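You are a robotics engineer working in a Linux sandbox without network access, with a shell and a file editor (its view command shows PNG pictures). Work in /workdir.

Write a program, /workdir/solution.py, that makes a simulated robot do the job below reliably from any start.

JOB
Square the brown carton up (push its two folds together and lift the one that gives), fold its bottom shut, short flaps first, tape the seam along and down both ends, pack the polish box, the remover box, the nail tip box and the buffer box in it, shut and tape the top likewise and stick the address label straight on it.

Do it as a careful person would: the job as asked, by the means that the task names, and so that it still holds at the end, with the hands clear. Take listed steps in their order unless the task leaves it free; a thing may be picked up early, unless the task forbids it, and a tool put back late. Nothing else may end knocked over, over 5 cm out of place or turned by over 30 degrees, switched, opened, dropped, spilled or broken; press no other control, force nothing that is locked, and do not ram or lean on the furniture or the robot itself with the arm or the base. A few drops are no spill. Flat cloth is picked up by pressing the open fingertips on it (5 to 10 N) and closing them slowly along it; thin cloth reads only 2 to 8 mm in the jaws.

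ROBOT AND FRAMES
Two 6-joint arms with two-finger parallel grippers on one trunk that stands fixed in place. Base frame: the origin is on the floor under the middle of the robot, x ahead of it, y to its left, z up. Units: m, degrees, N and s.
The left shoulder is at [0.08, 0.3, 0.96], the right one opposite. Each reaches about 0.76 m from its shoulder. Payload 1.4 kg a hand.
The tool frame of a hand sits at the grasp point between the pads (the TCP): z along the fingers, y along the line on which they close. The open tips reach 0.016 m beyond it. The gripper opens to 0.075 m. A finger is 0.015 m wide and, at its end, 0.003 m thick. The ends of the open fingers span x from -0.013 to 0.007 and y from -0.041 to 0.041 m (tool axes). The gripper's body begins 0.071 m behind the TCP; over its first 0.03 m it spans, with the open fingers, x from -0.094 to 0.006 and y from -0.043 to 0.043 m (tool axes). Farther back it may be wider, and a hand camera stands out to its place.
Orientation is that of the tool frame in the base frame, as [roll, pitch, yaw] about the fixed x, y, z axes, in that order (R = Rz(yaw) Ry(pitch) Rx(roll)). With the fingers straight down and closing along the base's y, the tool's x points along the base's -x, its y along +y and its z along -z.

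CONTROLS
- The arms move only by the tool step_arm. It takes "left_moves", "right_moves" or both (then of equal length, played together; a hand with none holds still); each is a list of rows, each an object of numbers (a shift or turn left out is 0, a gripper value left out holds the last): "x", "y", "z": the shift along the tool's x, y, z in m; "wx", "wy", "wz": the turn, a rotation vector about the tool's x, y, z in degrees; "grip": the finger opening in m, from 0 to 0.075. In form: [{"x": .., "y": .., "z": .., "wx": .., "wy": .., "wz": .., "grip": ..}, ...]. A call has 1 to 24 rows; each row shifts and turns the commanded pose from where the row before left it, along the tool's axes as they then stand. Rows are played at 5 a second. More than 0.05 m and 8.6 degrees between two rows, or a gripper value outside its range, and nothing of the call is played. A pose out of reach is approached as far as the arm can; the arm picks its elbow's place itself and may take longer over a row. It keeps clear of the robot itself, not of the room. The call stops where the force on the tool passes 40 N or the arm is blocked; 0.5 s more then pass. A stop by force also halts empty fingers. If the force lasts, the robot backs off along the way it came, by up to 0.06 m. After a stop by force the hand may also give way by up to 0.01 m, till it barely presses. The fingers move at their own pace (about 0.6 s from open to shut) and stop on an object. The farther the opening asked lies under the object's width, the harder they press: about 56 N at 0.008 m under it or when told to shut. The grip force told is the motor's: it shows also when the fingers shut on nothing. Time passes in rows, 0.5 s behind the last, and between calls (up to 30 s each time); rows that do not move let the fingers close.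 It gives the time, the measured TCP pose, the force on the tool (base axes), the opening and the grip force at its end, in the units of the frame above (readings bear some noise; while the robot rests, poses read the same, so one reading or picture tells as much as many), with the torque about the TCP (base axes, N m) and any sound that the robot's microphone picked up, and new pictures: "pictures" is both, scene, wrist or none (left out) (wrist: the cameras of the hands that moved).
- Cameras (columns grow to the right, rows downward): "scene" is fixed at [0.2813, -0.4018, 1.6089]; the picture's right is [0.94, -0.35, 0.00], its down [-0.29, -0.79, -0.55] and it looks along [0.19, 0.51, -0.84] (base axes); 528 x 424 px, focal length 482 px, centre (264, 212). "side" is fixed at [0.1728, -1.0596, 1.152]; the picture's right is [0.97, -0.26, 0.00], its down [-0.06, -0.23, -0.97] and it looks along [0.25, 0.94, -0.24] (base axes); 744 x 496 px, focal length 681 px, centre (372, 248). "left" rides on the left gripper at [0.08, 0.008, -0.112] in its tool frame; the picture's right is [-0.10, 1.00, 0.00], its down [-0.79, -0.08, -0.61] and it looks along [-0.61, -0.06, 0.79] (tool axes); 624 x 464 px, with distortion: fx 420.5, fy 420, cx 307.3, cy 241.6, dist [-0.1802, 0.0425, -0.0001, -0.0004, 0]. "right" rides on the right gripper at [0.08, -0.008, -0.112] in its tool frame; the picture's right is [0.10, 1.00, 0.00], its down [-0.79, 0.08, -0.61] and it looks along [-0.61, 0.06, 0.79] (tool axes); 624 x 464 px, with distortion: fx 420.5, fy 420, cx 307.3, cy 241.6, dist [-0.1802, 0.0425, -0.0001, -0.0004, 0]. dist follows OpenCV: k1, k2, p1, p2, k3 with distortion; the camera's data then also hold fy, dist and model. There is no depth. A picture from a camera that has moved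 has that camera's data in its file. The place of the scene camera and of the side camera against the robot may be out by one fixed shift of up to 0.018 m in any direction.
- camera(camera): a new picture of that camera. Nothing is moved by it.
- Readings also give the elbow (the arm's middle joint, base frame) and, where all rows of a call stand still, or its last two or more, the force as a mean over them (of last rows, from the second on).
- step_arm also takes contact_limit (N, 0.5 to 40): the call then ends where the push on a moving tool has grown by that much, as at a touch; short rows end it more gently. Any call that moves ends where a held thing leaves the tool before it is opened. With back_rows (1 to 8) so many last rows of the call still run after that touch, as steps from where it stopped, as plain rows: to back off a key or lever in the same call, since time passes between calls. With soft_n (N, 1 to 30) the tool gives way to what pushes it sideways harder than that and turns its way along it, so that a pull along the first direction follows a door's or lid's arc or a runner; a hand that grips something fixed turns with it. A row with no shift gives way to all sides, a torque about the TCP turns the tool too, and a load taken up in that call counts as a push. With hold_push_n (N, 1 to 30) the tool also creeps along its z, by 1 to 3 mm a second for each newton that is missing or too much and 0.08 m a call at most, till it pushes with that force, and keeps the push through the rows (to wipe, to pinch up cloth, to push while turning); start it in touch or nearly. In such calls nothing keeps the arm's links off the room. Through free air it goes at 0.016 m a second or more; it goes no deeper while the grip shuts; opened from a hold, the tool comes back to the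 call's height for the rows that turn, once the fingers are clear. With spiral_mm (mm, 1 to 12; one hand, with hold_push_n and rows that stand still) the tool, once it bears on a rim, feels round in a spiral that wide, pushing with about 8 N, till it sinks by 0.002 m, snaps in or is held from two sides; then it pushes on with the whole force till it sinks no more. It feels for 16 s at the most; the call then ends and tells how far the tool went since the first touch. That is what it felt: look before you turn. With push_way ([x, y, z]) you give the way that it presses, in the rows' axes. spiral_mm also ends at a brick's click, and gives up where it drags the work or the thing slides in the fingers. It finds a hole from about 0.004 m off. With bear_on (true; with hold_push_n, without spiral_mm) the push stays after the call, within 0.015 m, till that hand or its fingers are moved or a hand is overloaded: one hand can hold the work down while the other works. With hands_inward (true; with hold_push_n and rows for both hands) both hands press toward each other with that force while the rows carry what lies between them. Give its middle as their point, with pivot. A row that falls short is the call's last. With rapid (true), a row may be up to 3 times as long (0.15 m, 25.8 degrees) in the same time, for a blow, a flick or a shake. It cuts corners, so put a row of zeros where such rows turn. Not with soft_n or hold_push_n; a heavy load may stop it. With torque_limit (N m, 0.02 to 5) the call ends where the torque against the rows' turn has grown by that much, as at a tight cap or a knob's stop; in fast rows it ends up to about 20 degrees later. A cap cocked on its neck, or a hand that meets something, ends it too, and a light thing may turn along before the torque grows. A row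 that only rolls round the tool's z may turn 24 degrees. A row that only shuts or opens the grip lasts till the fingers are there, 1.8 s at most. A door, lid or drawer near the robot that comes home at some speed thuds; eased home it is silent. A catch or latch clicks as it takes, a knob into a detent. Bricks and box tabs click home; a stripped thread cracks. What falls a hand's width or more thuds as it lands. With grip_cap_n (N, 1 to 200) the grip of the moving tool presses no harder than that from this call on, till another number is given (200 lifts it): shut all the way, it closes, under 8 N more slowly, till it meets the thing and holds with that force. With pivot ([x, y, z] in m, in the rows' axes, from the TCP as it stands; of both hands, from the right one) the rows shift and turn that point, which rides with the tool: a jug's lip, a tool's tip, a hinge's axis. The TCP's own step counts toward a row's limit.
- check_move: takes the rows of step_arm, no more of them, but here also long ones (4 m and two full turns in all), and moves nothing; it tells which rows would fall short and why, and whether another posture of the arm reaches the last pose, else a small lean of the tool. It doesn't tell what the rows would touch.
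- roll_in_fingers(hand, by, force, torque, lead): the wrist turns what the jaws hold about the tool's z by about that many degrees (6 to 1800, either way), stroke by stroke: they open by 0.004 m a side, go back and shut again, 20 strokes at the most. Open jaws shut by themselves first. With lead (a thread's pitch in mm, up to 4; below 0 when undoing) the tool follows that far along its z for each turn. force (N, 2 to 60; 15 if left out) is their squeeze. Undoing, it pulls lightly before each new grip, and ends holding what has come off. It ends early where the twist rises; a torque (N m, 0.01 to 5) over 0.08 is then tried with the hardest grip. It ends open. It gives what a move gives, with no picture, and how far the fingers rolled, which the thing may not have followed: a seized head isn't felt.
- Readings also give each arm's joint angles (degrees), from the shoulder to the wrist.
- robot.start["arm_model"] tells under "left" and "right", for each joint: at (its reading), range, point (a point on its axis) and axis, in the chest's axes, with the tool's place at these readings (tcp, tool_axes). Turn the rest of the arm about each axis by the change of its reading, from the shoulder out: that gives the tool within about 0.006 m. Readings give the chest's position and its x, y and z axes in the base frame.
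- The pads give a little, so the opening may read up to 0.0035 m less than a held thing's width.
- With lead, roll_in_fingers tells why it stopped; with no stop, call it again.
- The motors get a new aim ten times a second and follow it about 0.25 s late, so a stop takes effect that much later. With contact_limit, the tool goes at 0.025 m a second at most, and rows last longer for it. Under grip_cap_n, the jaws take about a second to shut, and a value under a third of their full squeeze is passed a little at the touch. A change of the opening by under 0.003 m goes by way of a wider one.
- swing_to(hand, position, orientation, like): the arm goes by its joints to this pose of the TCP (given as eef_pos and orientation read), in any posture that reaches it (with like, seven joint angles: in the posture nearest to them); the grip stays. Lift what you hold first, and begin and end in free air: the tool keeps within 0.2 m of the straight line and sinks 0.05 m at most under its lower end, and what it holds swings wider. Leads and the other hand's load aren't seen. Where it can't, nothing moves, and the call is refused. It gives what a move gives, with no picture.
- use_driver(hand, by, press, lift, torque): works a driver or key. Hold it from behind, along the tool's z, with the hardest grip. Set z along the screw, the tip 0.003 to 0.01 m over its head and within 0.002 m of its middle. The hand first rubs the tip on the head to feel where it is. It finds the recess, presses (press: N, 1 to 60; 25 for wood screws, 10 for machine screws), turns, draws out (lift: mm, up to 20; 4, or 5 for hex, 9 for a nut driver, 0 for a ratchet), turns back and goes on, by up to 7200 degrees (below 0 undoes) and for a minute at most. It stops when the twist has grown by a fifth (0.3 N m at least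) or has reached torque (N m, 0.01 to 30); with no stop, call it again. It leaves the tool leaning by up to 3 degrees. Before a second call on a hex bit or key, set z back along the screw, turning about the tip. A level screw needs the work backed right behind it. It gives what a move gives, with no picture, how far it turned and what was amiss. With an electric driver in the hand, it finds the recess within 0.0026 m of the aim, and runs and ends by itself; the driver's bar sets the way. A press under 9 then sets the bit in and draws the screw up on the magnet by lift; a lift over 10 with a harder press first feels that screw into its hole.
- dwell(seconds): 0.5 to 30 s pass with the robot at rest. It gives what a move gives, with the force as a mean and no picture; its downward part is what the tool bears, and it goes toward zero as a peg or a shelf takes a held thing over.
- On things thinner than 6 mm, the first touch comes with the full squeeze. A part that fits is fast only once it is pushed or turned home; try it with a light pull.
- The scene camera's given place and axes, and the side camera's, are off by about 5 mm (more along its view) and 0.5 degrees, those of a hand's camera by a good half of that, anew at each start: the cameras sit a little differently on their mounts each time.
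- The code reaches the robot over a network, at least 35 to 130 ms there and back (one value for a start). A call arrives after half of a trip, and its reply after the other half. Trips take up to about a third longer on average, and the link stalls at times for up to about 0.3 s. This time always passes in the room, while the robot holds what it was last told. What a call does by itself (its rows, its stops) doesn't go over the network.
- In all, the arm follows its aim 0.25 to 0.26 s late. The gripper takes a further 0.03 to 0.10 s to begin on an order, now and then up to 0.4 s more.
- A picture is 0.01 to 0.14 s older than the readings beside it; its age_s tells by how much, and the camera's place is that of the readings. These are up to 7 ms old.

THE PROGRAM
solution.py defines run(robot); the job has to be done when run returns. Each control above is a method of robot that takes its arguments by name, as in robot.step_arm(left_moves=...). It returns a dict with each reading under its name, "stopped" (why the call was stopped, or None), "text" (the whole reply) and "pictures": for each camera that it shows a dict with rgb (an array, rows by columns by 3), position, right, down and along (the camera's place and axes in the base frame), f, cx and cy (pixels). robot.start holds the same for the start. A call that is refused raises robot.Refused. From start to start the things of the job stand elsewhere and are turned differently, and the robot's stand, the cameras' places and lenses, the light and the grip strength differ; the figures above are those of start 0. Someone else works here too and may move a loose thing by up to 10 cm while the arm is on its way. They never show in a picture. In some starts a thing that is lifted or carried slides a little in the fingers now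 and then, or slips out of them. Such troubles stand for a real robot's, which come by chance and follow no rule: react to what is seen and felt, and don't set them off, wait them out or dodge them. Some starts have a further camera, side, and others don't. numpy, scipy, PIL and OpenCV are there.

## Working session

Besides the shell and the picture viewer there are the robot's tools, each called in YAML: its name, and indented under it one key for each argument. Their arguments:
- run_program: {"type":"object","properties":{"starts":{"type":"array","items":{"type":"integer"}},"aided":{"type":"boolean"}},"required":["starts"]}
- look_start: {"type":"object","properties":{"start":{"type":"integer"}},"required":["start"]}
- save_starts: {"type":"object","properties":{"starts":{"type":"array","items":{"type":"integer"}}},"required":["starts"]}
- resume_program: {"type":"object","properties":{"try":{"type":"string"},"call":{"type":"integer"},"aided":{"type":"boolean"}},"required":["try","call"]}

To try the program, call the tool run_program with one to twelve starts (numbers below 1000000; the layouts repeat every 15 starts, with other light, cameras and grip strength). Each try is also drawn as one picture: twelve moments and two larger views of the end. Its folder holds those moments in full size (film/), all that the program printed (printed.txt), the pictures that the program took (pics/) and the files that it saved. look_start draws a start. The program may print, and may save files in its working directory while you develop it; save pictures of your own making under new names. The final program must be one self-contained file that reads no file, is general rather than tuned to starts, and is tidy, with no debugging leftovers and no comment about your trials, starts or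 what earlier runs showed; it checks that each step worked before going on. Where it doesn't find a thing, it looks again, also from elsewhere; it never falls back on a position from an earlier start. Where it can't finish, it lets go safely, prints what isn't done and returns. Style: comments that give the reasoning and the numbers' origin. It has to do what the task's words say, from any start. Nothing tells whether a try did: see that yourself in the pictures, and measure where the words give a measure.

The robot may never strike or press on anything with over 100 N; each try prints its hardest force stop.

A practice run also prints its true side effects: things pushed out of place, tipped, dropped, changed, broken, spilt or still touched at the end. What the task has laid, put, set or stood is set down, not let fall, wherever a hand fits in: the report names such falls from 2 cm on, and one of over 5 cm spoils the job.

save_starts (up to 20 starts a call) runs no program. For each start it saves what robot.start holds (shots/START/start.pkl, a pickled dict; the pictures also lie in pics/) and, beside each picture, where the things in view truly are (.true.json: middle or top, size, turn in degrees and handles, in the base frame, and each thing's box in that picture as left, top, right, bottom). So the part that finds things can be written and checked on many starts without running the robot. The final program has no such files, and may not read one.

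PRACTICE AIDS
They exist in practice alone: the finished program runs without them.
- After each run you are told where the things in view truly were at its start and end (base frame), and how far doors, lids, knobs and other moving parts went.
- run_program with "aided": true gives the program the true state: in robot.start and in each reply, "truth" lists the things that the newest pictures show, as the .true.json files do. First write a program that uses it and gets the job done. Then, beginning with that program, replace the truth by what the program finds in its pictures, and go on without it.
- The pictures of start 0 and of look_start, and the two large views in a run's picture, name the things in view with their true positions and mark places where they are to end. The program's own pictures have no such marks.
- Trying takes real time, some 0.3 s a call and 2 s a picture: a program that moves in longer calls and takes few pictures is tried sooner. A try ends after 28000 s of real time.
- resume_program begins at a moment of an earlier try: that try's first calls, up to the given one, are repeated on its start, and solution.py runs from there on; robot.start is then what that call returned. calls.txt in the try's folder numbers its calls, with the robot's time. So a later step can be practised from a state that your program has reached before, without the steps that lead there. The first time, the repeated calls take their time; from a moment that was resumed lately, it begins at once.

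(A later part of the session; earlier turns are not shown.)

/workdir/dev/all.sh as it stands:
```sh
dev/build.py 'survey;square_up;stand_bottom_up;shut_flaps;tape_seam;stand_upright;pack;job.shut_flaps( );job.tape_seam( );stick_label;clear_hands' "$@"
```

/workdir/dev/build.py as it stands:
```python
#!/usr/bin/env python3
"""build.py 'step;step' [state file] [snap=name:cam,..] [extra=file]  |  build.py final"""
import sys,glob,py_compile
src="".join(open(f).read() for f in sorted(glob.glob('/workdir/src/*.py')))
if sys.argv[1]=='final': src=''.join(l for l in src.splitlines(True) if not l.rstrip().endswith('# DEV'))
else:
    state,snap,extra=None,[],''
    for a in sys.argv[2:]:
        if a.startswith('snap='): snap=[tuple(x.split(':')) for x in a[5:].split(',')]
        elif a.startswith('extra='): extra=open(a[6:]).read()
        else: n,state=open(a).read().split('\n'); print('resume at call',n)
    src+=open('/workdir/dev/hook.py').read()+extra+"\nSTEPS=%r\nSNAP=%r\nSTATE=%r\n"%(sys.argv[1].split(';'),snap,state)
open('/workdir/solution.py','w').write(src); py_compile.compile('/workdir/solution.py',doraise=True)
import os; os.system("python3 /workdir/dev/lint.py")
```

```bash
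cd /workdir && dev/all.sh
```

```text
(no output)
```

run_program:
  starts: [92,98,203,207,208,213,211,202,205,209,200,206]
  aided: true

```text
start 92: the program ran to its end; ended at 1166 s after 565 calls; force stops 0; side effects: none; picture: runs/091_start92/film.png
truly, at the start (base frame, m): brown carton middle [0.525, -0.09, 0.742], turned -90.0 degrees; polish box middle [0.627, 0.389, 0.763], turned -178.0 degrees; brown carton inside top [0.482, -0.09, 0.818], turned -90.0 degrees; remover box middle [0.63, 0.306, 0.765], turned -178.0 degrees; nail tip box middle [0.504, 0.384, 0.757], turned -178.0 degrees; buffer box middle [0.507, 0.301, 0.759], turned -178.0 degrees; address label middle [0.56, 0.193, 0.821], turned -178.0 degrees; brown carton left bottom flap middle [0.442, -0.06, 0.748], turned to 0.0 degrees (shut 90.0, open 0.0); brown carton front bottom flap middle [0.438, -0.09, 0.742], turned to 0.0 degrees (shut 90.0, open 0.0); label feeder middle [0.561, 0.156, 0.783], turned -178.0 degrees; brown carton left wall middle [0.525, -0.06, 0.748], turned to 2.0 degrees (shut 90.0, open 0.0); brown carton back bottom flap middle [0.438, -0.24, 0.751], turned to 0.0 degrees (shut 90.0, open 0.0); green work board middle [0.577, 0.262, 0.743], turned -178.0 degrees; brown carton right bottom flap middle [0.442, -0.27, 0.744], turned to -0.0 degrees (shut 90.0, open 0.0); brown carton back wall middle [0.525, -0.24, 0.751], turned to 178.0 degrees (shut 90.0, open 0.0); brown carton left top flap middle [0.607, -0.06, 0.748], turned to 0.0 degrees (shut 90.0, open 0.0)
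truly, at the end (base frame, m): brown carton middle [0.533, -0.089, 0.79], turned -119.0 degrees; address label middle [0.448, -0.013, 0.84], turned 152.0 degrees; brown carton right top flap middle [0.432, -0.112, 0.834], turned to 89.9 degrees (shut 90.0, open 0.0); brown carton right wall middle [0.414, -0.146, 0.79], turned to 89.2 degrees (shut 90.0, open 0.0); red tape gun middle [0.545, -0.449, 0.775], turned 1.0 degrees; brown carton front top flap middle [0.5, -0.07, 0.838], turned to 90.0 degrees (shut 90.0, open 0.0); brown carton back top flap middle [0.432, -0.035, 0.838], turned to 90.2 degrees (shut 90.0, open 0.0); brown work board middle [0.55, -0.46, 0.743], turned -90.0 degrees
truly, parts that move: brown carton left bottom flap turns from 90 (shut) to 0 (open) degrees: 0 at the start, -2.7 to 97.7 on the way, 89.8 at the end; brown carton front bottom flap turns from 90 (shut) to 0 (open) degrees: 0 at the start, -1.4 to 90.3 on the way, 90 at the end; brown carton left wall turns from 90 (shut) to 0 (open) degrees: 2 at the start, 2 to 135 on the way, 89.2 at the end; brown carton back bottom flap turns from 90 (shut) to 0 (open) degrees: 0 at the start, -1.2 to 90.3 on the way, 90 at the end; brown carton right bottom flap turns from 90 (shut) to 0 (open) degrees: -0 at the start, -4.8 to 99.2 on the way, 89.7 at the end; brown carton back wall turns from 90 (shut) to 0 (open) degrees: 178 at the start, 45 to 178 on the way, 90.8 at the end; brown carton left top flap turns from 90 (shut) to 0 (open) degrees: 0 at the start, -1.5 to 93.7 on the way, 89.9 at the end; brown carton right wall turns from 90 (shut) to 0 (open) degrees: 2 at the start, 2 to 135 on the way, 89.2 at the end
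C[ 0.466 -0.052  0.79 ] y-29 p-90 r0 w89 bT90 fT90 rT90

start 98: the program ran to its end; ended at 1217 s after 588 calls; force stops 0; side effects: none; picture: runs/091_start98/film.png
truly, at the start (base frame, m): brown carton middle [0.408, -0.027, 0.742], turned -79.0 degrees; polish box middle [0.51, 0.195, 0.763], turned 72.0 degrees; brown carton inside top [0.367, -0.035, 0.818], turned -79.0 degrees; remover box middle [0.431, 0.22, 0.765], turned 72.0 degrees; nail tip box middle [0.548, 0.312, 0.757], turned 72.0 degrees; buffer box middle [0.469, 0.338, 0.759], turned 72.0 degrees; address label middle [0.349, 0.326, 0.821], turned 72.0 degrees; label feeder middle [0.313, 0.337, 0.783], turned 72.0 degrees; brown carton left bottom flap middle [0.321, -0.014, 0.748], turned to 0.0 degrees (shut 90.0, open 0.0); brown carton front bottom flap middle [0.323, -0.044, 0.742], turned to 0.0 degrees (shut 90.0, open 0.0); brown carton left wall middle [0.402, 0.002, 0.748], turned to 2.0 degrees (shut 90.0, open 0.0); green work board middle [0.408, 0.286, 0.743], turned 72.0 degrees; brown carton back bottom flap middle [0.352, -0.191, 0.751], turned to 0.0 degrees (shut 90.0, open 0.0); brown carton right bottom flap middle [0.362, -0.22, 0.744], turned to -0.0 degrees (shut 90.0, open 0.0); brown carton back wall middle [0.437, -0.174, 0.751], turned to 178.0 degrees (shut 90.0, open 0.0); brown carton left top flap middle [0.483, 0.018, 0.748], turned to 0.0 degrees (shut 90.0, open 0.0)
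truly, at the end (base frame, m): brown carton middle [0.528, -0.104, 0.79], turned -80.0 degrees; brown carton inside top [0.452, -0.117, 0.748], turned -80.0 degrees; address label middle [0.423, -0.157, 0.84], turned 12.0 degrees; label feeder middle [0.313, 0.337, 0.783], turned 72.0 degrees; brown carton right top flap middle [0.464, -0.182, 0.834], turned to 89.7 degrees (shut 90.0, open 0.0); red tape gun middle [0.384, -0.42, 0.775], turned 8.0 degrees; brown carton back top flap middle [0.413, -0.119, 0.838], turned to 90.0 degrees (shut 90.0, open 0.0); brown carton right wall middle [0.47, -0.22, 0.79], turned to 91.3 degrees (shut 90.0, open 0.0); green work board middle [0.408, 0.286, 0.743], turned 72.0 degrees; brown work board middle [0.393, -0.43, 0.743], turned -82.0 degrees; brown carton front top flap middle [0.49, -0.11, 0.838], turned to 89.8 degrees (shut 90.0, open 0.0); brown carton back wall middle [0.376, -0.126, 0.79], turned to 88.7 degrees (shut 90.0, open 0.0); brown carton left top flap middle [0.439, -0.047, 0.834], turned to 89.7 degrees (shut 90.0, open 0.0)
truly, parts that move: brown carton left bottom flap turns from 90 (shut) to 0 (open) degrees: 0 at the start, -7.1 to 96.9 on the way, 89.7 at the end; brown carton front bottom flap turns from 90 (shut) to 0 (open) degrees: 0 at the start, -0.6 to 90.3 on the way, 90 at the end; brown carton left wall turns from 90 (shut) to 0 (open) degrees: 2 at the start, 2 to 135 on the way, 91.3 at the end; brown carton back bottom flap turns from 90 (shut) to 0 (open) degrees: 0 at the start, 0 to 90.3 on the way, 90 at the end; brown carton right bottom flap turns from 90 (shut) to 0 (open) degrees: -0 at the start, -3.4 to 98.8 on the way, 89.7 at the end; brown carton back wall turns from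 90 (shut) to 0 (open) degrees: 178 at the start, 45 to 178 on the way, 88.7 at the end; brown carton left top flap turns from 90 (shut) to 0 (open) degrees: 0 at the start, -0.7 to 90 on the way, 89.7 at the end; brown carton right wall turns from 90 (shut) to 0 (open) degrees: 2 at the start, 2 to 135 on the way, 91.3 at the end
C[ 0.452 -0.115  0.79 ] y10 p-90 r-0 w91 bT90 fT90 lT90 rT90

start 203: the program ran to its end; ended at 1237 s after 594 calls; force stops 0; side effects: none; picture: runs/091_start203/film.png
truly, at the start (base frame, m): brown carton middle [0.408, -0.027, 0.742], turned -79.0 degrees; polish box middle [0.51, 0.195, 0.763], turned 72.0 degrees; brown carton inside top [0.367, -0.035, 0.818], turned -79.0 degrees; remover box middle [0.431, 0.22, 0.765], turned 72.0 degrees; nail tip box middle [0.548, 0.312, 0.757], turned 72.0 degrees; buffer box middle [0.469, 0.338, 0.759], turned 72.0 degrees; address label middle [0.349, 0.326, 0.821], turned 72.0 degrees; brown carton left bottom flap middle [0.321, -0.014, 0.748], turned to 0.0 degrees (shut 90.0, open 0.0); brown carton front bottom flap middle [0.323, -0.044, 0.742], turned to 0.0 degrees (shut 90.0, open 0.0); label feeder middle [0.313, 0.337, 0.783], turned 72.0 degrees; brown carton left wall middle [0.402, 0.002, 0.748], turned to 2.0 degrees (shut 90.0, open 0.0); green work board middle [0.408, 0.286, 0.743], turned 72.0 degrees; brown carton back bottom flap middle [0.352, -0.191, 0.751], turned to 0.0 degrees (shut 90.0, open 0.0); brown carton left top flap middle [0.483, 0.018, 0.748], turned to 0.0 degrees (shut 90.0, open 0.0); brown carton right bottom flap middle [0.362, -0.22, 0.744], turned to -0.0 degrees (shut 90.0, open 0.0); brown carton back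 wall middle [0.437, -0.174, 0.751], turned to 178.0 degrees (shut 90.0, open 0.0)
truly, at the end (base frame, m): brown carton middle [0.526, -0.096, 0.79], turned -80.0 degrees; brown carton inside top [0.451, -0.11, 0.748], turned -80.0 degrees; address label middle [0.421, -0.151, 0.84], turned 11.0 degrees; label feeder middle [0.313, 0.337, 0.783], turned 72.0 degrees; brown carton right top flap middle [0.462, -0.181, 0.834], turned to 89.7 degrees (shut 90.0, open 0.0); red tape gun middle [0.382, -0.425, 0.775], turned 8.0 degrees; brown carton back top flap middle [0.414, -0.123, 0.838], turned to 90.0 degrees (shut 90.0, open 0.0); brown carton right wall middle [0.47, -0.218, 0.79], turned to 87.8 degrees (shut 90.0, open 0.0); green work board middle [0.408, 0.286, 0.743], turned 72.0 degrees; brown work board middle [0.393, -0.43, 0.743], turned -82.0 degrees; brown carton back wall middle [0.376, -0.13, 0.79], turned to 92.2 degrees (shut 90.0, open 0.0); brown carton front top flap middle [0.489, -0.103, 0.838], turned to 89.7 degrees (shut 90.0, open 0.0); brown carton left top flap middle [0.44, -0.045, 0.834], turned to 89.7 degrees (shut 90.0, open 0.0); brown carton back bottom flap middle [0.414, -0.123, 0.742], turned to 90.0 degrees (shut 90.0, open 0.0)
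truly, parts that move: brown carton left bottom flap turns from 90 (shut) to 0 (open) degrees: 0 at the start, -2.8 to 96.1 on the way, 89.7 at the end; brown carton front bottom flap turns from 90 (shut) to 0 (open) degrees: 0 at the start, -1.4 to 90.3 on the way, 90 at the end; brown carton left wall turns from 90 (shut) to 0 (open) degrees: 2 at the start, 2 to 135 on the way, 87.8 at the end; brown carton back bottom flap turns from 90 (shut) to 0 (open) degrees: 0 at the start, 0 to 90.3 on the way, 90 at the end; brown carton left top flap turns from 90 (shut) to 0 (open) degrees: 0 at the start, -0.8 to 90 on the way, 89.7 at the end; brown carton right bottom flap turns from 90 (shut) to 0 (open) degrees: -0 at the start, -2.8 to 99.7 on the way, 89.7 at the end; brown carton back wall turns from 90 (shut) to 0 (open) degrees: 178 at the start, 45 to 178 on the way, 92.2 at the end; brown carton right wall turns from 90 (shut) to 0 (open) degrees: 2 at the start, 2 to 135 on the way, 87.8 at the end
C[ 0.451 -0.113  0.79 ] y10 p-90 r-0 w88 bB90 rB90 bT90 fT90 lT90 rT90

start 207: the program ran to its end; ended at 1206 s after 566 calls; force stops 0; side effects: none; picture: runs/091_start207/film.png
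truly, at the start (base frame, m): brown carton middle [0.471, -0.102, 0.742], turned -112.0 degrees; polish box middle [0.333, 0.25, 0.763], turned -94.0 degrees; brown carton inside top [0.432, -0.087, 0.818], turned -112.0 degrees; remover box middle [0.416, 0.244, 0.765], turned -94.0 degrees; nail tip box middle [0.324, 0.128, 0.757], turned -94.0 degrees; buffer box middle [0.407, 0.122, 0.759], turned -94.0 degrees; address label middle [0.52, 0.162, 0.821], turned -94.0 degrees; brown carton front bottom flap middle [0.391, -0.07, 0.742], turned to 0.0 degrees (shut 90.0, open 0.0); brown carton left bottom flap middle [0.405, -0.044, 0.748], turned to 0.0 degrees (shut 90.0, open 0.0); brown carton back bottom flap middle [0.335, -0.21, 0.751], turned to 0.0 degrees (shut 90.0, open 0.0); brown carton left wall middle [0.482, -0.074, 0.748], turned to 2.0 degrees (shut 90.0, open 0.0); brown carton right bottom flap middle [0.328, -0.239, 0.744], turned to -0.0 degrees (shut 90.0, open 0.0); green work board middle [0.454, 0.186, 0.743], turned -94.0 degrees; brown carton back wall middle [0.416, -0.242, 0.751], turned to 178.0 degrees (shut 90.0, open 0.0); brown carton right wall middle [0.404, -0.27, 0.744], turned to 2.0 degrees (shut 90.0, open 0.0); label feeder middle [0.558, 0.159, 0.783], turned -94.0 degrees
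truly, at the end (base frame, m): brown carton middle [0.478, -0.176, 0.79], turned -118.0 degrees; brown carton inside top [0.41, -0.14, 0.748], turned -118.0 degrees; address label middle [0.398, -0.086, 0.84], turned 151.0 degrees; brown carton right top flap middle [0.376, -0.203, 0.834], turned to 89.9 degrees (shut 90.0, open 0.0); brown carton right wall middle [0.359, -0.237, 0.79], turned to 87.7 degrees (shut 90.0, open 0.0); brown carton front top flap middle [0.444, -0.158, 0.838], turned to 90.0 degrees (shut 90.0, open 0.0); brown carton back top flap middle [0.373, -0.127, 0.838], turned to 90.2 degrees (shut 90.0, open 0.0); red tape gun middle [0.439, -0.475, 0.775], turned -1.0 degrees; brown carton left top flap middle [0.442, -0.082, 0.834], turned to 89.9 degrees (shut 90.0, open 0.0); brown carton back wall middle [0.339, -0.11, 0.79], turned to 92.3 degrees (shut 90.0, open 0.0); brown work board middle [0.442, -0.482, 0.743], turned -91.0 degrees; green work board middle [0.454, 0.186, 0.743], turned -94.0 degrees; brown carton front bottom flap middle [0.444, -0.158, 0.742], turned to 90.0 degrees (shut 90.0, open 0.0); brown carton back bottom flap middle [0.373, -0.127, 0.742], turned to 90.0 degrees (shut 90.0, open 0.0); label feeder middle [0.558, 0.159, 0.783], turned -94.0 degrees
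truly, parts that move: brown carton front bottom flap turns from 90 (shut) to 0 (open) degrees: 0 at the start, -0.7 to 90.3 on the way, 90 at the end; brown carton left bottom flap turns from 90 (shut) to 0 (open) degrees: 0 at the start, -4.8 to 96.5 on the way, 89.7 at the end; brown carton back bottom flap turns from 90 (shut) to 0 (open) degrees: 0 at the start, -1.9 to 90.3 on the way, 90 at the end; brown carton left wall turns from 90 (shut) to 0 (open) degrees: 2 at the start, 2 to 135 on the way, 87.7 at the end; brown carton right bottom flap turns from 90 (shut) to 0 (open) degrees: -0 at the start, -9.8 to 97.6 on the way, 89.7 at the end; brown carton back wall turns from 90 (shut) to 0 (open) degrees: 178 at the start, 45 to 178 on the way, 92.3 at the end; brown carton right wall turns from 90 (shut) to 0 (open) degrees: 2 at the start, 2 to 135 on the way, 87.7 at the end; brown carton right top flap turns from 90 (shut) to 0 (open) degrees: -0 at the start, -2.6 to 99.3 on the way, 89.9 at the end
C[ 0.409 -0.143  0.79 ] y-28 p-90 r-0 w88 bB90 fB90 bT90 fT90 lT90 rT90

start 208: the program ran to its end; ended at 697 s after 344 calls; force stops 1, the hardest at 56 N; side effects: order label is still touched; picture: runs/091_start208/film.png
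truly, at the start (base frame, m): brown carton middle [0.424, -0.13, 0.742], turned -104.0 degrees; polish box middle [0.322, 0.22, 0.763], turned -88.0 degrees; brown carton inside top [0.383, -0.12, 0.819], turned -104.0 degrees; remover box middle [0.405, 0.223, 0.765], turned -88.0 degrees; nail tip box middle [0.326, 0.097, 0.757], turned -88.0 degrees; buffer box middle [0.409, 0.1, 0.759], turned -88.0 degrees; address label middle [0.518, 0.152, 0.821], turned -88.0 degrees; brown carton back bottom flap middle [0.304, -0.254, 0.751], turned to 0.0 degrees (shut 90.0, open 0.0); brown carton front bottom flap middle [0.341, -0.109, 0.742], turned to 0.1 degrees (shut 90.0, open 0.0); brown carton left bottom flap middle [0.352, -0.081, 0.748], turned to 0.0 degrees (shut 90.0, open 0.0); brown carton back wall middle [0.388, -0.275, 0.751], turned to 178.0 degrees (shut 90.0, open 0.0); brown carton left wall middle [0.432, -0.101, 0.748], turned to 2.0 degrees (shut 90.0, open 0.0); brown carton right bottom flap middle [0.3, -0.284, 0.744], turned to -0.0 degrees (shut 90.0, open 0.0); brown carton right wall middle [0.38, -0.305, 0.745], turned to 2.0 degrees (shut 90.0, open 0.0); brown carton back top flap middle [0.471, -0.296, 0.751], turned to -0.0 degrees (shut 90.0, open 0.0); brown carton front top flap middle [0.508, -0.151, 0.742], turned to -0.0 degrees (shut 90.0, open 0.0)
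truly, at the end (base frame, m): brown carton middle [0.442, -0.238, 0.79], turned -93.0 degrees; polish box middle [0.351, -0.194, 0.764], turned -3.0 degrees; brown carton inside top [0.365, -0.234, 0.748], turned -93.0 degrees; remover box middle [0.474, 0.209, 0.765], turned -89.0 degrees; nail tip box middle [0.326, 0.097, 0.757], turned -88.0 degrees; buffer box middle [0.409, 0.1, 0.759], turned -88.0 degrees; address label middle [0.518, 0.152, 0.821], turned -88.0 degrees; green work board middle [0.449, 0.169, 0.743], turned -88.0 degrees; label feeder middle [0.556, 0.153, 0.783], turned -88.0 degrees; brown carton right top flap middle [0.36, -0.345, 0.872], turned to -1.3 degrees (shut 90.0, open 0.0); brown carton back top flap middle [0.288, -0.236, 0.876], turned to -0.6 degrees (shut 90.0, open 0.0); brown carton front top flap middle [0.442, -0.238, 0.877], turned to 0.3 degrees (shut 90.0, open 0.0); brown carton left wall middle [0.37, -0.13, 0.79], turned to 87.7 degrees (shut 90.0, open 0.0); brown carton left top flap middle [0.37, -0.131, 0.872], turned to 1.1 degrees (shut 90.0, open 0.0); brown carton right wall middle [0.36, -0.344, 0.79], turned to 87.7 degrees (shut 90.0, open 0.0); brown carton left bottom flap middle [0.37, -0.168, 0.746], turned to 89.8 degrees (shut 90.0, open 0.0)
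truly, parts that move: brown carton back bottom flap turns from 90 (shut) to 0 (open) degrees: 0 at the start, -1.5 to 90.3 on the way, 89.9 at the end; brown carton front bottom flap turns from 90 (shut) to 0 (open) degrees: 0.1 at the start, -1.6 to 90.3 on the way, 90.1 at the end; brown carton left bottom flap turns from 90 (shut) to 0 (open) degrees: 0 at the start, -5.7 to 94.1 on the way, 89.8 at the end; brown carton back wall turns from 90 (shut) to 0 (open) degrees: 178 at the start, 45 to 178 on the way, 92.3 at the end; brown carton left wall turns from 90 (shut) to 0 (open) degrees: 2 at the start, 2 to 135 on the way, 87.7 at the end; brown carton right bottom flap turns from 90 (shut) to 0 (open) degrees: -0 at the start, -8.6 to 97 on the way, 89.8 at the end; brown carton right wall turns from 90 (shut) to 0 (open) degrees: 2 at the start, 2 to 135 on the way, 87.7 at the end; brown carton back top flap turns from 90 (shut) to 0 (open) degrees: -0 at the start, -0.6 to 1.2 on the way, -0.6 at the end
FAILED pack Trouble('stopped in row 5 (left hand): the force on the tool passed its limit at 56 N (the readings 
C[ 0.365 -0.237  0.79 ] y-3 p-90 r0 w88 lB90 bT-1 fT0 lT1 rT-1

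start 213: the program ran to its end; ended at 1272 s after 589 calls; force stops 0; side effects: none; picture: runs/091_start213/film.png
truly, at the start (base frame, m): brown carton middle [0.328, -0.053, 0.742], turned -78.0 degrees; polish box middle [0.563, 0.154, 0.763], turned 85.0 degrees; brown carton inside top [0.287, -0.062, 0.818], turned -78.0 degrees; remover box middle [0.48, 0.161, 0.765], turned 85.0 degrees; nail tip box middle [0.573, 0.277, 0.757], turned 85.0 degrees; buffer box middle [0.49, 0.283, 0.759], turned 85.0 degrees; address label middle [0.377, 0.245, 0.821], turned 85.0 degrees; label feeder middle [0.339, 0.248, 0.783], turned 85.0 degrees; brown carton left bottom flap middle [0.241, -0.041, 0.748], turned to 0.0 degrees (shut 90.0, open 0.0); brown carton left wall middle [0.322, -0.023, 0.748], turned to 2.0 degrees (shut 90.0, open 0.0); brown carton front bottom flap middle [0.244, -0.071, 0.742], turned to 0.0 degrees (shut 90.0, open 0.0); green work board middle [0.443, 0.219, 0.743], turned 85.0 degrees; brown carton left top flap middle [0.402, -0.006, 0.748], turned to 0.0 degrees (shut 90.0, open 0.0); brown carton front top flap middle [0.413, -0.035, 0.742], turned to 0.0 degrees (shut 90.0, open 0.0); brown carton back bottom flap middle [0.276, -0.218, 0.751], turned to 0.0 degrees (shut 90.0, open 0.0); brown carton back wall middle [0.36, -0.199, 0.751], turned to 178.0 degrees (shut 90.0, open 0.0)
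truly, at the end (base frame, m): brown carton middle [0.426, -0.174, 0.79], turned -51.0 degrees; brown carton inside top [0.367, -0.223, 0.748], turned -51.0 degrees; address label middle [0.334, -0.25, 0.84], turned 30.0 degrees; brown carton left top flap middle [0.326, -0.171, 0.834], turned to 89.8 degrees (shut 90.0, open 0.0); brown carton front top flap middle [0.397, -0.198, 0.838], turned to 90.0 degrees (shut 90.0, open 0.0); brown carton left wall middle [0.301, -0.143, 0.79], turned to 87.6 degrees (shut 90.0, open 0.0); brown carton back top flap middle [0.341, -0.252, 0.838], turned to 90.1 degrees (shut 90.0, open 0.0); brown carton right top flap middle [0.411, -0.279, 0.834], turned to 89.8 degrees (shut 90.0, open 0.0); brown carton back wall middle [0.311, -0.276, 0.79], turned to 92.4 degrees (shut 90.0, open 0.0); brown carton right wall middle [0.437, -0.308, 0.79], turned to 87.6 degrees (shut 90.0, open 0.0); red tape gun middle [0.329, -0.443, 0.775], turned 2.0 degrees; leaflet middle [0.636, -0.243, 0.873], turned -90.0 degrees; brown work board middle [0.337, -0.45, 0.743], turned -88.0 degrees; label feeder middle [0.339, 0.248, 0.783], turned 85.0 degrees; green work board middle [0.443, 0.219, 0.743], turned 85.0 degrees
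truly, parts that move: brown carton left bottom flap turns from 90 (shut) to 0 (open) degrees: 0 at the start, -4.4 to 94.9 on the way, 89.7 at the end; brown carton left wall turns from 90 (shut) to 0 (open) degrees: 2 at the start, 2 to 135 on the way, 87.6 at the end; brown carton front bottom flap turns from 90 (shut) to 0 (open) degrees: 0 at the start, -1.5 to 90.3 on the way, 90 at the end; brown carton left top flap turns from 90 (shut) to 0 (open) degrees: 0 at the start, -0.7 to 93.3 on the way, 89.8 at the end; brown carton front top flap turns from 90 (shut) to 0 (open) degrees: 0 at the start, -0.5 to 90.3 on the way, 90 at the end; brown carton back bottom flap turns from 90 (shut) to 0 (open) degrees: 0 at the start, -1.5 to 90.3 on the way, 90 at the end; brown carton back wall turns from 90 (shut) to 0 (open) degrees: 178 at the start, 45 to 178 on the way, 92.4 at the end; brown carton right bottom flap turns from 90 (shut) to 0 (open) degrees: -0 at the start, -7.6 to 96.4 on the way, 89.7 at the end
FAILED stick_label Trouble('the label is not seen straight on the carton')
C[ 0.369 -0.225  0.79 ] y39 p-90 r-0 w88 rB90 bT90 fT90 lT90 rT90

start 211: the program ran to its end; ended at 1339 s after 623 calls; force stops 0; side effects: none; picture: runs/091_start211/film.png
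truly, at the start (base frame, m): brown carton middle [0.499, -0.104, 0.742], turned -88.0 degrees; polish box middle [0.562, 0.319, 0.763], turned 178.0 degrees; brown carton inside top [0.457, -0.106, 0.818], turned -88.0 degrees; remover box middle [0.559, 0.236, 0.765], turned 178.0 degrees; nail tip box middle [0.439, 0.323, 0.757], turned 178.0 degrees; buffer box middle [0.436, 0.24, 0.759], turned 178.0 degrees; address label middle [0.481, 0.129, 0.821], turned 178.0 degrees; brown carton left bottom flap middle [0.416, -0.077, 0.748], turned to 0.0 degrees (shut 90.0, open 0.0); brown carton front bottom flap middle [0.413, -0.107, 0.742], turned to 0.0 degrees (shut 90.0, open 0.0); label feeder middle [0.48, 0.091, 0.783], turned 178.0 degrees; green work board middle [0.503, 0.196, 0.743], turned 178.0 degrees; brown carton left wall middle [0.498, -0.074, 0.748], turned to 2.0 degrees (shut 90.0, open 0.0); brown carton back bottom flap middle [0.418, -0.257, 0.751], turned to 0.0 degrees (shut 90.0, open 0.0); brown carton right bottom flap middle [0.423, -0.287, 0.744], turned to -0.0 degrees (shut 90.0, open 0.0); brown carton back wall middle [0.504, -0.254, 0.751], turned to 178.0 degrees (shut 90.0, open 0.0); brown carton left top flap middle [0.58, -0.071, 0.748], turned to 0.0 degrees (shut 90.0, open 0.0)
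truly, at the end (base frame, m): brown carton middle [0.528, -0.22, 0.79], turned -100.0 degrees; address label middle [0.428, -0.165, 0.84], turned 170.0 degrees; brown carton right top flap middle [0.439, -0.276, 0.834], turned to 89.8 degrees (shut 90.0, open 0.0); brown carton back top flap middle [0.414, -0.204, 0.838], turned to 90.1 degrees (shut 90.0, open 0.0); brown carton right wall middle [0.433, -0.314, 0.79], turned to 88.2 degrees (shut 90.0, open 0.0); brown carton front top flap middle [0.491, -0.213, 0.838], turned to 90.1 degrees (shut 90.0, open 0.0); brown carton back wall middle [0.376, -0.197, 0.79], turned to 91.8 degrees (shut 90.0, open 0.0); brown carton left top flap middle [0.465, -0.141, 0.834], turned to 89.8 degrees (shut 90.0, open 0.0); brown carton back bottom flap middle [0.414, -0.204, 0.742], turned to 90.0 degrees (shut 90.0, open 0.0); red tape gun middle [0.548, -0.453, 0.775], turned 7.0 degrees; brown carton left wall middle [0.471, -0.103, 0.79], turned to 88.2 degrees (shut 90.0, open 0.0); green work board middle [0.503, 0.196, 0.743], turned 178.0 degrees; brown work board middle [0.555, -0.457, 0.743], turned -84.0 degrees; label feeder middle [0.48, 0.091, 0.783], turned 178.0 degrees
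truly, parts that move: brown carton left bottom flap turns from 90 (shut) to 0 (open) degrees: 0 at the start, -4.1 to 99.9 on the way, 89.7 at the end; brown carton front bottom flap turns from 90 (shut) to 0 (open) degrees: 0 at the start, -1.8 to 90.3 on the way, 90.1 at the end; brown carton left wall turns from 90 (shut) to 0 (open) degrees: 2 at the start, 2 to 135 on the way, 88.2 at the end; brown carton back bottom flap turns from 90 (shut) to 0 (open) degrees: 0 at the start, -1.6 to 90.3 on the way, 90 at the end; brown carton right bottom flap turns from 90 (shut) to 0 (open) degrees: -0 at the start, -7.6 to 95.9 on the way, 89.7 at the end; brown carton back wall turns from 90 (shut) to 0 (open) degrees: 178 at the start, 45 to 178 on the way, 91.8 at the end; brown carton left top flap turns from 90 (shut) to 0 (open) degrees: 0 at the start, -1 to 99 on the way, 89.8 at the end; brown carton right wall turns from 90 (shut) to 0 (open) degrees: 2 at the start, 2 to 135 on the way, 88.2 at the end
C[ 0.452 -0.208  0.79 ] y-10 p-90 r0 w88 bB90 bT90 fT90 lT90 rT90

start 202: the program ran to its end; ended at 1627 s after 793 calls; force stops 0; side effects: none; picture: runs/091_start202/film.png
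truly, at the start (base frame, m): brown carton middle [0.502, -0.121, 0.742], turned -67.0 degrees; polish box middle [0.523, 0.099, 0.763], turned 9.0 degrees; brown carton inside top [0.464, -0.137, 0.818], turned -67.0 degrees; remover box middle [0.51, 0.181, 0.765], turned 9.0 degrees; nail tip box middle [0.645, 0.119, 0.757], turned 9.0 degrees; buffer box middle [0.632, 0.201, 0.759], turned 9.0 degrees; address label middle [0.567, 0.302, 0.821], turned 9.0 degrees; brown carton left bottom flap middle [0.415, -0.125, 0.748], turned to 0.0 degrees (shut 90.0, open 0.0); brown carton front bottom flap middle [0.423, -0.154, 0.742], turned to 0.0 degrees (shut 90.0, open 0.0); green work board middle [0.558, 0.232, 0.743], turned 9.0 degrees; brown carton left wall middle [0.491, -0.093, 0.748], turned to 2.0 degrees (shut 90.0, open 0.0); label feeder middle [0.561, 0.339, 0.783], turned 9.0 degrees; brown carton back bottom flap middle [0.481, -0.292, 0.751], turned to 0.0 degrees (shut 90.0, open 0.0); brown carton right bottom flap middle [0.496, -0.319, 0.744], turned to -0.0 degrees (shut 90.0, open 0.0); brown carton back wall middle [0.561, -0.259, 0.751], turned to 178.0 degrees (shut 90.0, open 0.0); brown carton left top flap middle [0.567, -0.061, 0.748], turned to 0.0 degrees (shut 90.0, open 0.0)
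truly, at the end (base frame, m): brown carton middle [0.533, -0.072, 0.79], turned -51.0 degrees; address label middle [0.428, -0.124, 0.84], turned -140.0 degrees; brown carton back top flap middle [0.446, -0.149, 0.838], turned to 90.1 degrees (shut 90.0, open 0.0); brown carton right top flap middle [0.517, -0.177, 0.834], turned to 89.7 degrees (shut 90.0, open 0.0); brown carton back wall middle [0.416, -0.172, 0.79], turned to 92.1 degrees (shut 90.0, open 0.0); brown carton right wall middle [0.541, -0.206, 0.79], turned to 87.9 degrees (shut 90.0, open 0.0); label feeder middle [0.561, 0.339, 0.783], turned 9.0 degrees; red tape gun middle [0.518, -0.483, 0.775], turned -7.0 degrees; brown carton front top flap middle [0.503, -0.096, 0.838], turned to 90.0 degrees (shut 90.0, open 0.0); brown carton left top flap middle [0.433, -0.068, 0.834], turned to 89.7 degrees (shut 90.0, open 0.0); brown work board middle [0.541, -0.499, 0.743], turned -97.0 degrees; brown carton back bottom flap middle [0.446, -0.149, 0.742], turned to 90.0 degrees (shut 90.0, open 0.0); green work board middle [0.558, 0.232, 0.743], turned 9.0 degrees
truly, parts that move: brown carton left bottom flap turns from 90 (shut) to 0 (open) degrees: 0 at the start, -3.1 to 95.3 on the way, 89.7 at the end; brown carton front bottom flap turns from 90 (shut) to 0 (open) degrees: 0 at the start, -2.7 to 90.3 on the way, 90.1 at the end; brown carton left wall turns from 90 (shut) to 0 (open) degrees: 2 at the start, 2 to 135 on the way, 87.9 at the end; brown carton back bottom flap turns from 90 (shut) to 0 (open) degrees: 0 at the start, -1.7 to 90.3 on the way, 90 at the end; brown carton right bottom flap turns from 90 (shut) to 0 (open) degrees: -0 at the start, -6.4 to 95 on the way, 89.7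 at the end; brown carton back wall turns from 90 (shut) to 0 (open) degrees: 178 at the start, 45 to 178 on the way, 92.1 at the end; brown carton left top flap turns from 90 (shut) to 0 (open) degrees: 0 at the start, -0.8 to 94.9 on the way, 89.7 at the end; brown carton right wall turns from 90 (shut) to 0 (open) degrees: 2 at the start, 2 to 135 on the way, 87.9 at the end
C[ 0.474 -0.122  0.79 ] y38 p-90 r0 w88 bB90 bT90 fT90 lT90 rT90

start 205: the program ran to its end; ended at 1153 s after 567 calls; force stops 0; side effects: none; picture: runs/091_start205/film.png
truly, at the start (base frame, m): brown carton middle [0.526, 0.018, 0.742], turned -107.0 degrees; polish box middle [0.396, 0.402, 0.763], turned -91.0 degrees; brown carton inside top [0.485, 0.03, 0.818], turned -107.0 degrees; remover box middle [0.479, 0.4, 0.765], turned -91.0 degrees; nail tip box middle [0.394, 0.279, 0.757], turned -91.0 degrees; buffer box middle [0.477, 0.277, 0.759], turned -91.0 degrees; address label middle [0.588, 0.324, 0.821], turned -91.0 degrees; brown carton back bottom flap middle [0.398, -0.099, 0.751], turned to 0.0 degrees (shut 90.0, open 0.0); brown carton right bottom flap middle [0.393, -0.129, 0.744], turned to -0.0 degrees (shut 90.0, open 0.0); brown carton front bottom flap middle [0.443, 0.044, 0.742], turned to 0.0 degrees (shut 90.0, open 0.0); brown carton left bottom flap middle [0.456, 0.071, 0.748], turned to 0.0 degrees (shut 90.0, open 0.0); brown carton back wall middle [0.481, -0.125, 0.751], turned to 178.0 degrees (shut 90.0, open 0.0); brown carton right wall middle [0.472, -0.154, 0.744], turned to 2.0 degrees (shut 90.0, open 0.0); brown carton left wall middle [0.535, 0.047, 0.748], turned to 2.0 degrees (shut 90.0, open 0.0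); green work board middle [0.52, 0.345, 0.743], turned -91.0 degrees; brown carton back top flap middle [0.563, -0.151, 0.751], turned to 0.0 degrees (shut 90.0, open 0.0)
truly, at the end (base frame, m): brown carton middle [0.493, 0.029, 0.79], turned -75.0 degrees; address label middle [0.375, 0.04, 0.84], turned -165.0 degrees; red tape gun middle [0.485, -0.42, 0.775], turned -9.0 degrees; brown carton left top flap middle [0.402, 0.073, 0.834], turned to 90.0 degrees (shut 90.0, open 0.0); brown carton left wall middle [0.391, 0.11, 0.79], turned to 88.1 degrees (shut 90.0, open 0.0); brown work board middle [0.494, -0.425, 0.743], turned -98.0 degrees; green work board middle [0.52, 0.345, 0.743], turned -91.0 degrees; brown carton right top flap middle [0.436, -0.06, 0.834], turned to 90.0 degrees (shut 90.0, open 0.0); brown carton right wall middle [0.447, -0.096, 0.79], turned to 88.1 degrees (shut 90.0, open 0.0); label feeder middle [0.626, 0.323, 0.783], turned -91.0 degrees; brown carton front top flap middle [0.456, 0.019, 0.838], turned to 90.0 degrees (shut 90.0, open 0.0); brown carton back top flap middle [0.383, -0.006, 0.838], turned to 90.3 degrees (shut 90.0, open 0.0)
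truly, parts that move: brown carton back bottom flap turns from 90 (shut) to 0 (open) degrees: 0 at the start, -1.5 to 90.3 on the way, 90 at the end; brown carton right bottom flap turns from 90 (shut) to 0 (open) degrees: -0 at the start, -1.7 to 96.4 on the way, 89.7 at the end; brown carton front bottom flap turns from 90 (shut) to 0 (open) degrees: 0 at the start, -1.5 to 90.3 on the way, 90 at the end; brown carton left bottom flap turns from 90 (shut) to 0 (open) degrees: 0 at the start, -3.1 to 96.5 on the way, 89.7 at the end; brown carton back wall turns from 90 (shut) to 0 (open) degrees: 178 at the start, 45 to 178 on the way, 91.9 at the end; brown carton right wall turns from 90 (shut) to 0 (open) degrees: 2 at the start, 2 to 135 on the way, 88.1 at the end; brown carton left wall turns from 90 (shut) to 0 (open) degrees: 2 at the start, 2 to 135 on the way, 88.1 at the end; brown carton back top flap turns from 90 (shut) to 0 (open) degrees: 0 at the start, -2.4 to 90.3 on the way, 90.3 at the end
C[0.419 0.007 0.79 ] y15 p-90 r0 w88 bT90 fT90 lT90 rT90

start 209: the program ran to its end; ended at 1208 s after 599 calls; force stops 0; side effects: none; picture: runs/091_start209/film.png
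truly, at the start (base frame, m): brown carton middle [0.509, -0.017, 0.742], turned -106.0 degrees; polish box middle [0.437, 0.236, 0.763], turned -16.0 degrees; brown carton inside top [0.469, -0.005, 0.818], turned -106.0 degrees; remover box middle [0.46, 0.316, 0.765], turned -16.0 degrees; nail tip box middle [0.556, 0.202, 0.757], turned -16.0 degrees; buffer box middle [0.579, 0.282, 0.759], turned -16.0 degrees; address label middle [0.563, 0.401, 0.821], turned -16.0 degrees; brown carton back bottom flap middle [0.385, -0.137, 0.751], turned to 0.0 degrees (shut 90.0, open 0.0); brown carton front bottom flap middle [0.426, 0.007, 0.742], turned to 0.0 degrees (shut 90.0, open 0.0); brown carton left bottom flap middle [0.438, 0.035, 0.748], turned to 0.0 degrees (shut 90.0, open 0.0); brown carton right bottom flap middle [0.38, -0.167, 0.744], turned to -0.0 degrees (shut 90.0, open 0.0); brown carton back wall middle [0.468, -0.161, 0.751], turned to 178.0 degrees (shut 90.0, open 0.0); brown carton left wall middle [0.518, 0.012, 0.748], turned to 2.0 degrees (shut 90.0, open 0.0); brown carton right wall middle [0.459, -0.19, 0.744], turned to 2.0 degrees (shut 90.0, open 0.0); green work board middle [0.525, 0.341, 0.743], turned -16.0 degrees; label feeder middle [0.573, 0.438, 0.783], turned -16.0 degrees
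truly, at the end (base frame, m): brown carton middle [0.545, -0.048, 0.79], turned -72.0 degrees; brown carton inside top [0.472, -0.072, 0.748], turned -72.0 degrees; address label middle [0.424, -0.04, 0.84], turned -162.0 degrees; brown carton right top flap middle [0.493, -0.137, 0.834], turned to 89.8 degrees (shut 90.0, open 0.0); red tape gun middle [0.497, -0.376, 0.775], turned -2.0 degrees; brown carton back top flap middle [0.435, -0.084, 0.838], turned to 90.2 degrees (shut 90.0, open 0.0); brown carton right wall middle [0.505, -0.173, 0.79], turned to 89.8 degrees (shut 90.0, open 0.0); brown work board middle [0.511, -0.38, 0.743], turned -91.0 degrees; label feeder middle [0.573, 0.437, 0.783], turned -16.0 degrees; green work board middle [0.525, 0.341, 0.743], turned -16.0 degrees; brown carton back wall middle [0.399, -0.096, 0.79], turned to 90.2 degrees (shut 90.0, open 0.0); brown carton front top flap middle [0.508, -0.06, 0.838], turned to 90.0 degrees (shut 90.0, open 0.0)
truly, parts that move: brown carton back bottom flap turns from 90 (shut) to 0 (open) degrees: 0 at the start, -1.4 to 90.3 on the way, 90 at the end; brown carton front bottom flap turns from 90 (shut) to 0 (open) degrees: 0 at the start, -1 to 90.3 on the way, 90 at the end; brown carton left bottom flap turns from 90 (shut) to 0 (open) degrees: 0 at the start, -0.9 to 95.1 on the way, 89.7 at the end; brown carton right bottom flap turns from 90 (shut) to 0 (open) degrees: -0 at the start, -1.8 to 97.6 on the way, 89.7 at the end; brown carton back wall turns from 90 (shut) to 0 (open) degrees: 178 at the start, 45 to 178 on the way, 90.2 at the end; brown carton left wall turns from 90 (shut) to 0 (open) degrees: 2 at the start, 2 to 135 on the way, 89.8 at the end; brown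 carton right wall turns from 90 (shut) to 0 (open) degrees: 2 at the start, 2 to 135 on the way, 89.8 at the end; brown carton right top flap turns from 90 (shut) to 0 (open) degrees: -0 at the start, -1.9 to 95.3 on the way, 89.8 at the end
C[ 0.472 -0.072  0.79 ] y18 p-90 r0 w90 bT90 fT90 rT90

start 200: the program ran to its end; ended at 1177 s after 565 calls; force stops 0; side effects: none; picture: runs/091_start200/film.png
truly, at the start (base frame, m): brown carton middle [0.482, -0.076, 0.742], turned -98.0 degrees; polish box middle [0.369, 0.24, 0.763], turned -91.0 degrees; brown carton inside top [0.44, -0.07, 0.818], turned -98.0 degrees; remover box middle [0.452, 0.239, 0.765], turned -91.0 degrees; nail tip box middle [0.366, 0.117, 0.757], turned -91.0 degrees; buffer box middle [0.449, 0.116, 0.759], turned -91.0 degrees; address label middle [0.56, 0.162, 0.821], turned -91.0 degrees; brown carton back bottom flap middle [0.374, -0.212, 0.751], turned to 0.0 degrees (shut 90.0, open 0.0); brown carton front bottom flap middle [0.396, -0.064, 0.742], turned to 0.0 degrees (shut 90.0, open 0.0); brown carton left bottom flap middle [0.405, -0.034, 0.748], turned to 0.0 degrees (shut 90.0, open 0.0); brown carton right bottom flap middle [0.374, -0.242, 0.744], turned to -0.0 degrees (shut 90.0, open 0.0); brown carton back wall middle [0.46, -0.225, 0.751], turned to 178.0 degrees (shut 90.0, open 0.0); brown carton left wall middle [0.486, -0.046, 0.748], turned to 2.0 degrees (shut 90.0, open 0.0); brown carton right wall middle [0.455, -0.255, 0.744], turned to 2.0 degrees (shut 90.0, open 0.0); green work board middle [0.493, 0.183, 0.743], turned -91.0 degrees; brown carton back top flap middle [0.545, -0.237, 0.751], turned to 0.0 degrees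 (shut 90.0, open 0.0)
truly, at the end (base frame, m): brown carton middle [0.504, -0.135, 0.79], turned -104.0 degrees; address label middle [0.405, -0.06, 0.84], turned 166.0 degrees; brown carton right top flap middle [0.412, -0.184, 0.834], turned to 89.7 degrees (shut 90.0, open 0.0); brown carton right wall middle [0.403, -0.221, 0.79], turned to 89.4 degrees (shut 90.0, open 0.0); brown carton back top flap middle [0.391, -0.109, 0.838], turned to 90.0 degrees (shut 90.0, open 0.0); brown carton front top flap middle [0.467, -0.126, 0.838], turned to 89.9 degrees (shut 90.0, open 0.0); red tape gun middle [0.475, -0.456, 0.775], turned -3.0 degrees; brown work board middle [0.487, -0.464, 0.743], turned -93.0 degrees; brown carton back wall middle [0.354, -0.1, 0.79], turned to 90.6 degrees (shut 90.0, open 0.0); brown carton left top flap middle [0.446, -0.051, 0.834], turned to 89.7 degrees (shut 90.0, open 0.0); green work board middle [0.493, 0.183, 0.743], turned -91.0 degrees
truly, parts that move: brown carton back bottom flap turns from 90 (shut) to 0 (open) degrees: 0 at the start, -0.5 to 90.3 on the way, 90 at the end; brown carton front bottom flap turns from 90 (shut) to 0 (open) degrees: 0 at the start, -0.7 to 90.3 on the way, 90 at the end; brown carton left bottom flap turns from 90 (shut) to 0 (open) degrees: 0 at the start, -3 to 99.1 on the way, 89.7 at the end; brown carton right bottom flap turns from 90 (shut) to 0 (open) degrees: -0 at the start, -10 to 98.5 on the way, 89.7 at the end; brown carton back wall turns from 90 (shut) to 0 (open) degrees: 178 at the start, 45 to 178 on the way, 90.6 at the end; brown carton left wall turns from 90 (shut) to 0 (open) degrees: 2 at the start, 2 to 135 on the way, 89.4 at the end; brown carton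 right wall turns from 90 (shut) to 0 (open) degrees: 2 at the start, 2 to 135 on the way, 89.4 at the end; brown carton back top flap turns from 90 (shut) to 0 (open) degrees: 0 at the start, -1.9 to 90.3 on the way, 90 at the end
C[ 0.429 -0.117  0.79 ] y-14 p-90 r-0 w89 bT90 fT90 lT90 rT90

start 206: the program ran to its end; ended at 1380 s after 649 calls; force stops 0; side effects: none; picture: runs/091_start206/film.png
truly, at the start (base frame, m): brown carton middle [0.425, -0.09, 0.742], turned -90.0 degrees; polish box middle [0.625, 0.177, 0.763], turned 89.0 degrees; brown carton inside top [0.382, -0.09, 0.818], turned -90.0 degrees; remover box middle [0.542, 0.179, 0.765], turned 89.0 degrees; nail tip box middle [0.629, 0.3, 0.757], turned 89.0 degrees; buffer box middle [0.546, 0.302, 0.759], turned 89.0 degrees; address label middle [0.434, 0.257, 0.821], turned 89.0 degrees; label feeder middle [0.396, 0.258, 0.783], turned 89.0 degrees; brown carton left bottom flap middle [0.342, -0.06, 0.748], turned to 0.0 degrees (shut 90.0, open 0.0); brown carton front bottom flap middle [0.338, -0.09, 0.742], turned to 0.0 degrees (shut 90.0, open 0.0); brown carton left wall middle [0.425, -0.06, 0.748], turned to 2.0 degrees (shut 90.0, open 0.0); brown carton back bottom flap middle [0.338, -0.24, 0.751], turned to 0.0 degrees (shut 90.0, open 0.0); brown carton back wall middle [0.425, -0.24, 0.751], turned to 178.0 degrees (shut 90.0, open 0.0); brown carton right bottom flap middle [0.342, -0.27, 0.744], turned to -0.0 degrees (shut 90.0, open 0.0); green work board middle [0.502, 0.235, 0.743], turned 89.0 degrees; brown carton left top flap middle [0.507, -0.06, 0.748], turned to 0.0 degrees (shut 90.0, open 0.0)
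truly, at the end (base frame, m): brown carton middle [0.45, -0.098, 0.79], turned -50.0 degrees; brown carton inside top [0.391, -0.147, 0.748], turned -50.0 degrees; address label middle [0.366, -0.173, 0.84], turned 41.0 degrees; brown carton back top flap middle [0.364, -0.175, 0.838], turned to 90.0 degrees (shut 90.0, open 0.0); brown carton right top flap middle [0.435, -0.202, 0.834], turned to 89.7 degrees (shut 90.0, open 0.0); label feeder middle [0.396, 0.258, 0.783], turned 89.0 degrees; brown carton back wall middle [0.335, -0.2, 0.79], turned to 92.0 degrees (shut 90.0, open 0.0); brown carton front top flap middle [0.42, -0.122, 0.838], turned to 89.9 degrees (shut 90.0, open 0.0); brown carton right wall middle [0.461, -0.231, 0.79], turned to 88.0 degrees (shut 90.0, open 0.0); brown carton left top flap middle [0.349, -0.095, 0.834], turned to 89.7 degrees (shut 90.0, open 0.0); red tape gun middle [0.441, -0.452, 0.775], turned 0.0 degrees; brown work board middle [0.45, -0.46, 0.743], turned -90.0 degrees; brown carton back bottom flap middle [0.364, -0.175, 0.742], turned to 90.0 degrees (shut 90.0, open 0.0); green work board middle [0.502, 0.235, 0.743], turned 89.0 degrees; brown carton left wall middle [0.324, -0.067, 0.79], turned to 88.0 degrees (shut 90.0, open 0.0)
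truly, parts that move: brown carton left bottom flap turns from 90 (shut) to 0 (open) degrees: 0 at the start, -0.4 to 96 on the way, 89.7 at the end; brown carton front bottom flap turns from 90 (shut) to 0 (open) degrees: 0 at the start, -3 to 90.3 on the way, 90 at the end; brown carton left wall turns from 90 (shut) to 0 (open) degrees: 2 at the start, 2 to 135 on the way, 88 at the end; brown carton back bottom flap turns from 90 (shut) to 0 (open) degrees: 0 at the start, 0 to 90.3 on the way, 90 at the end; brown carton back wall turns from 90 (shut) to 0 (open) degrees: 178 at the start, 45 to 178 on the way, 92 at the end; brown carton right bottom flap turns from 90 (shut) to 0 (open) degrees: -0 at the start, -5 to 98.1 on the way, 89.7 at the end; brown carton left top flap turns from 90 (shut) to 0 (open) degrees: 0 at the start, 0 to 94.5 on the way, 89.7 at the end; brown carton right wall turns from 90 (shut) to 0 (open) degrees: 2 at the start, 2 to 135 on the way, 88 at the end
C[ 0.392 -0.149  0.79 ] y40 p-90 r0 w88 bB90 bT90 fT90 lT90 rT90
```

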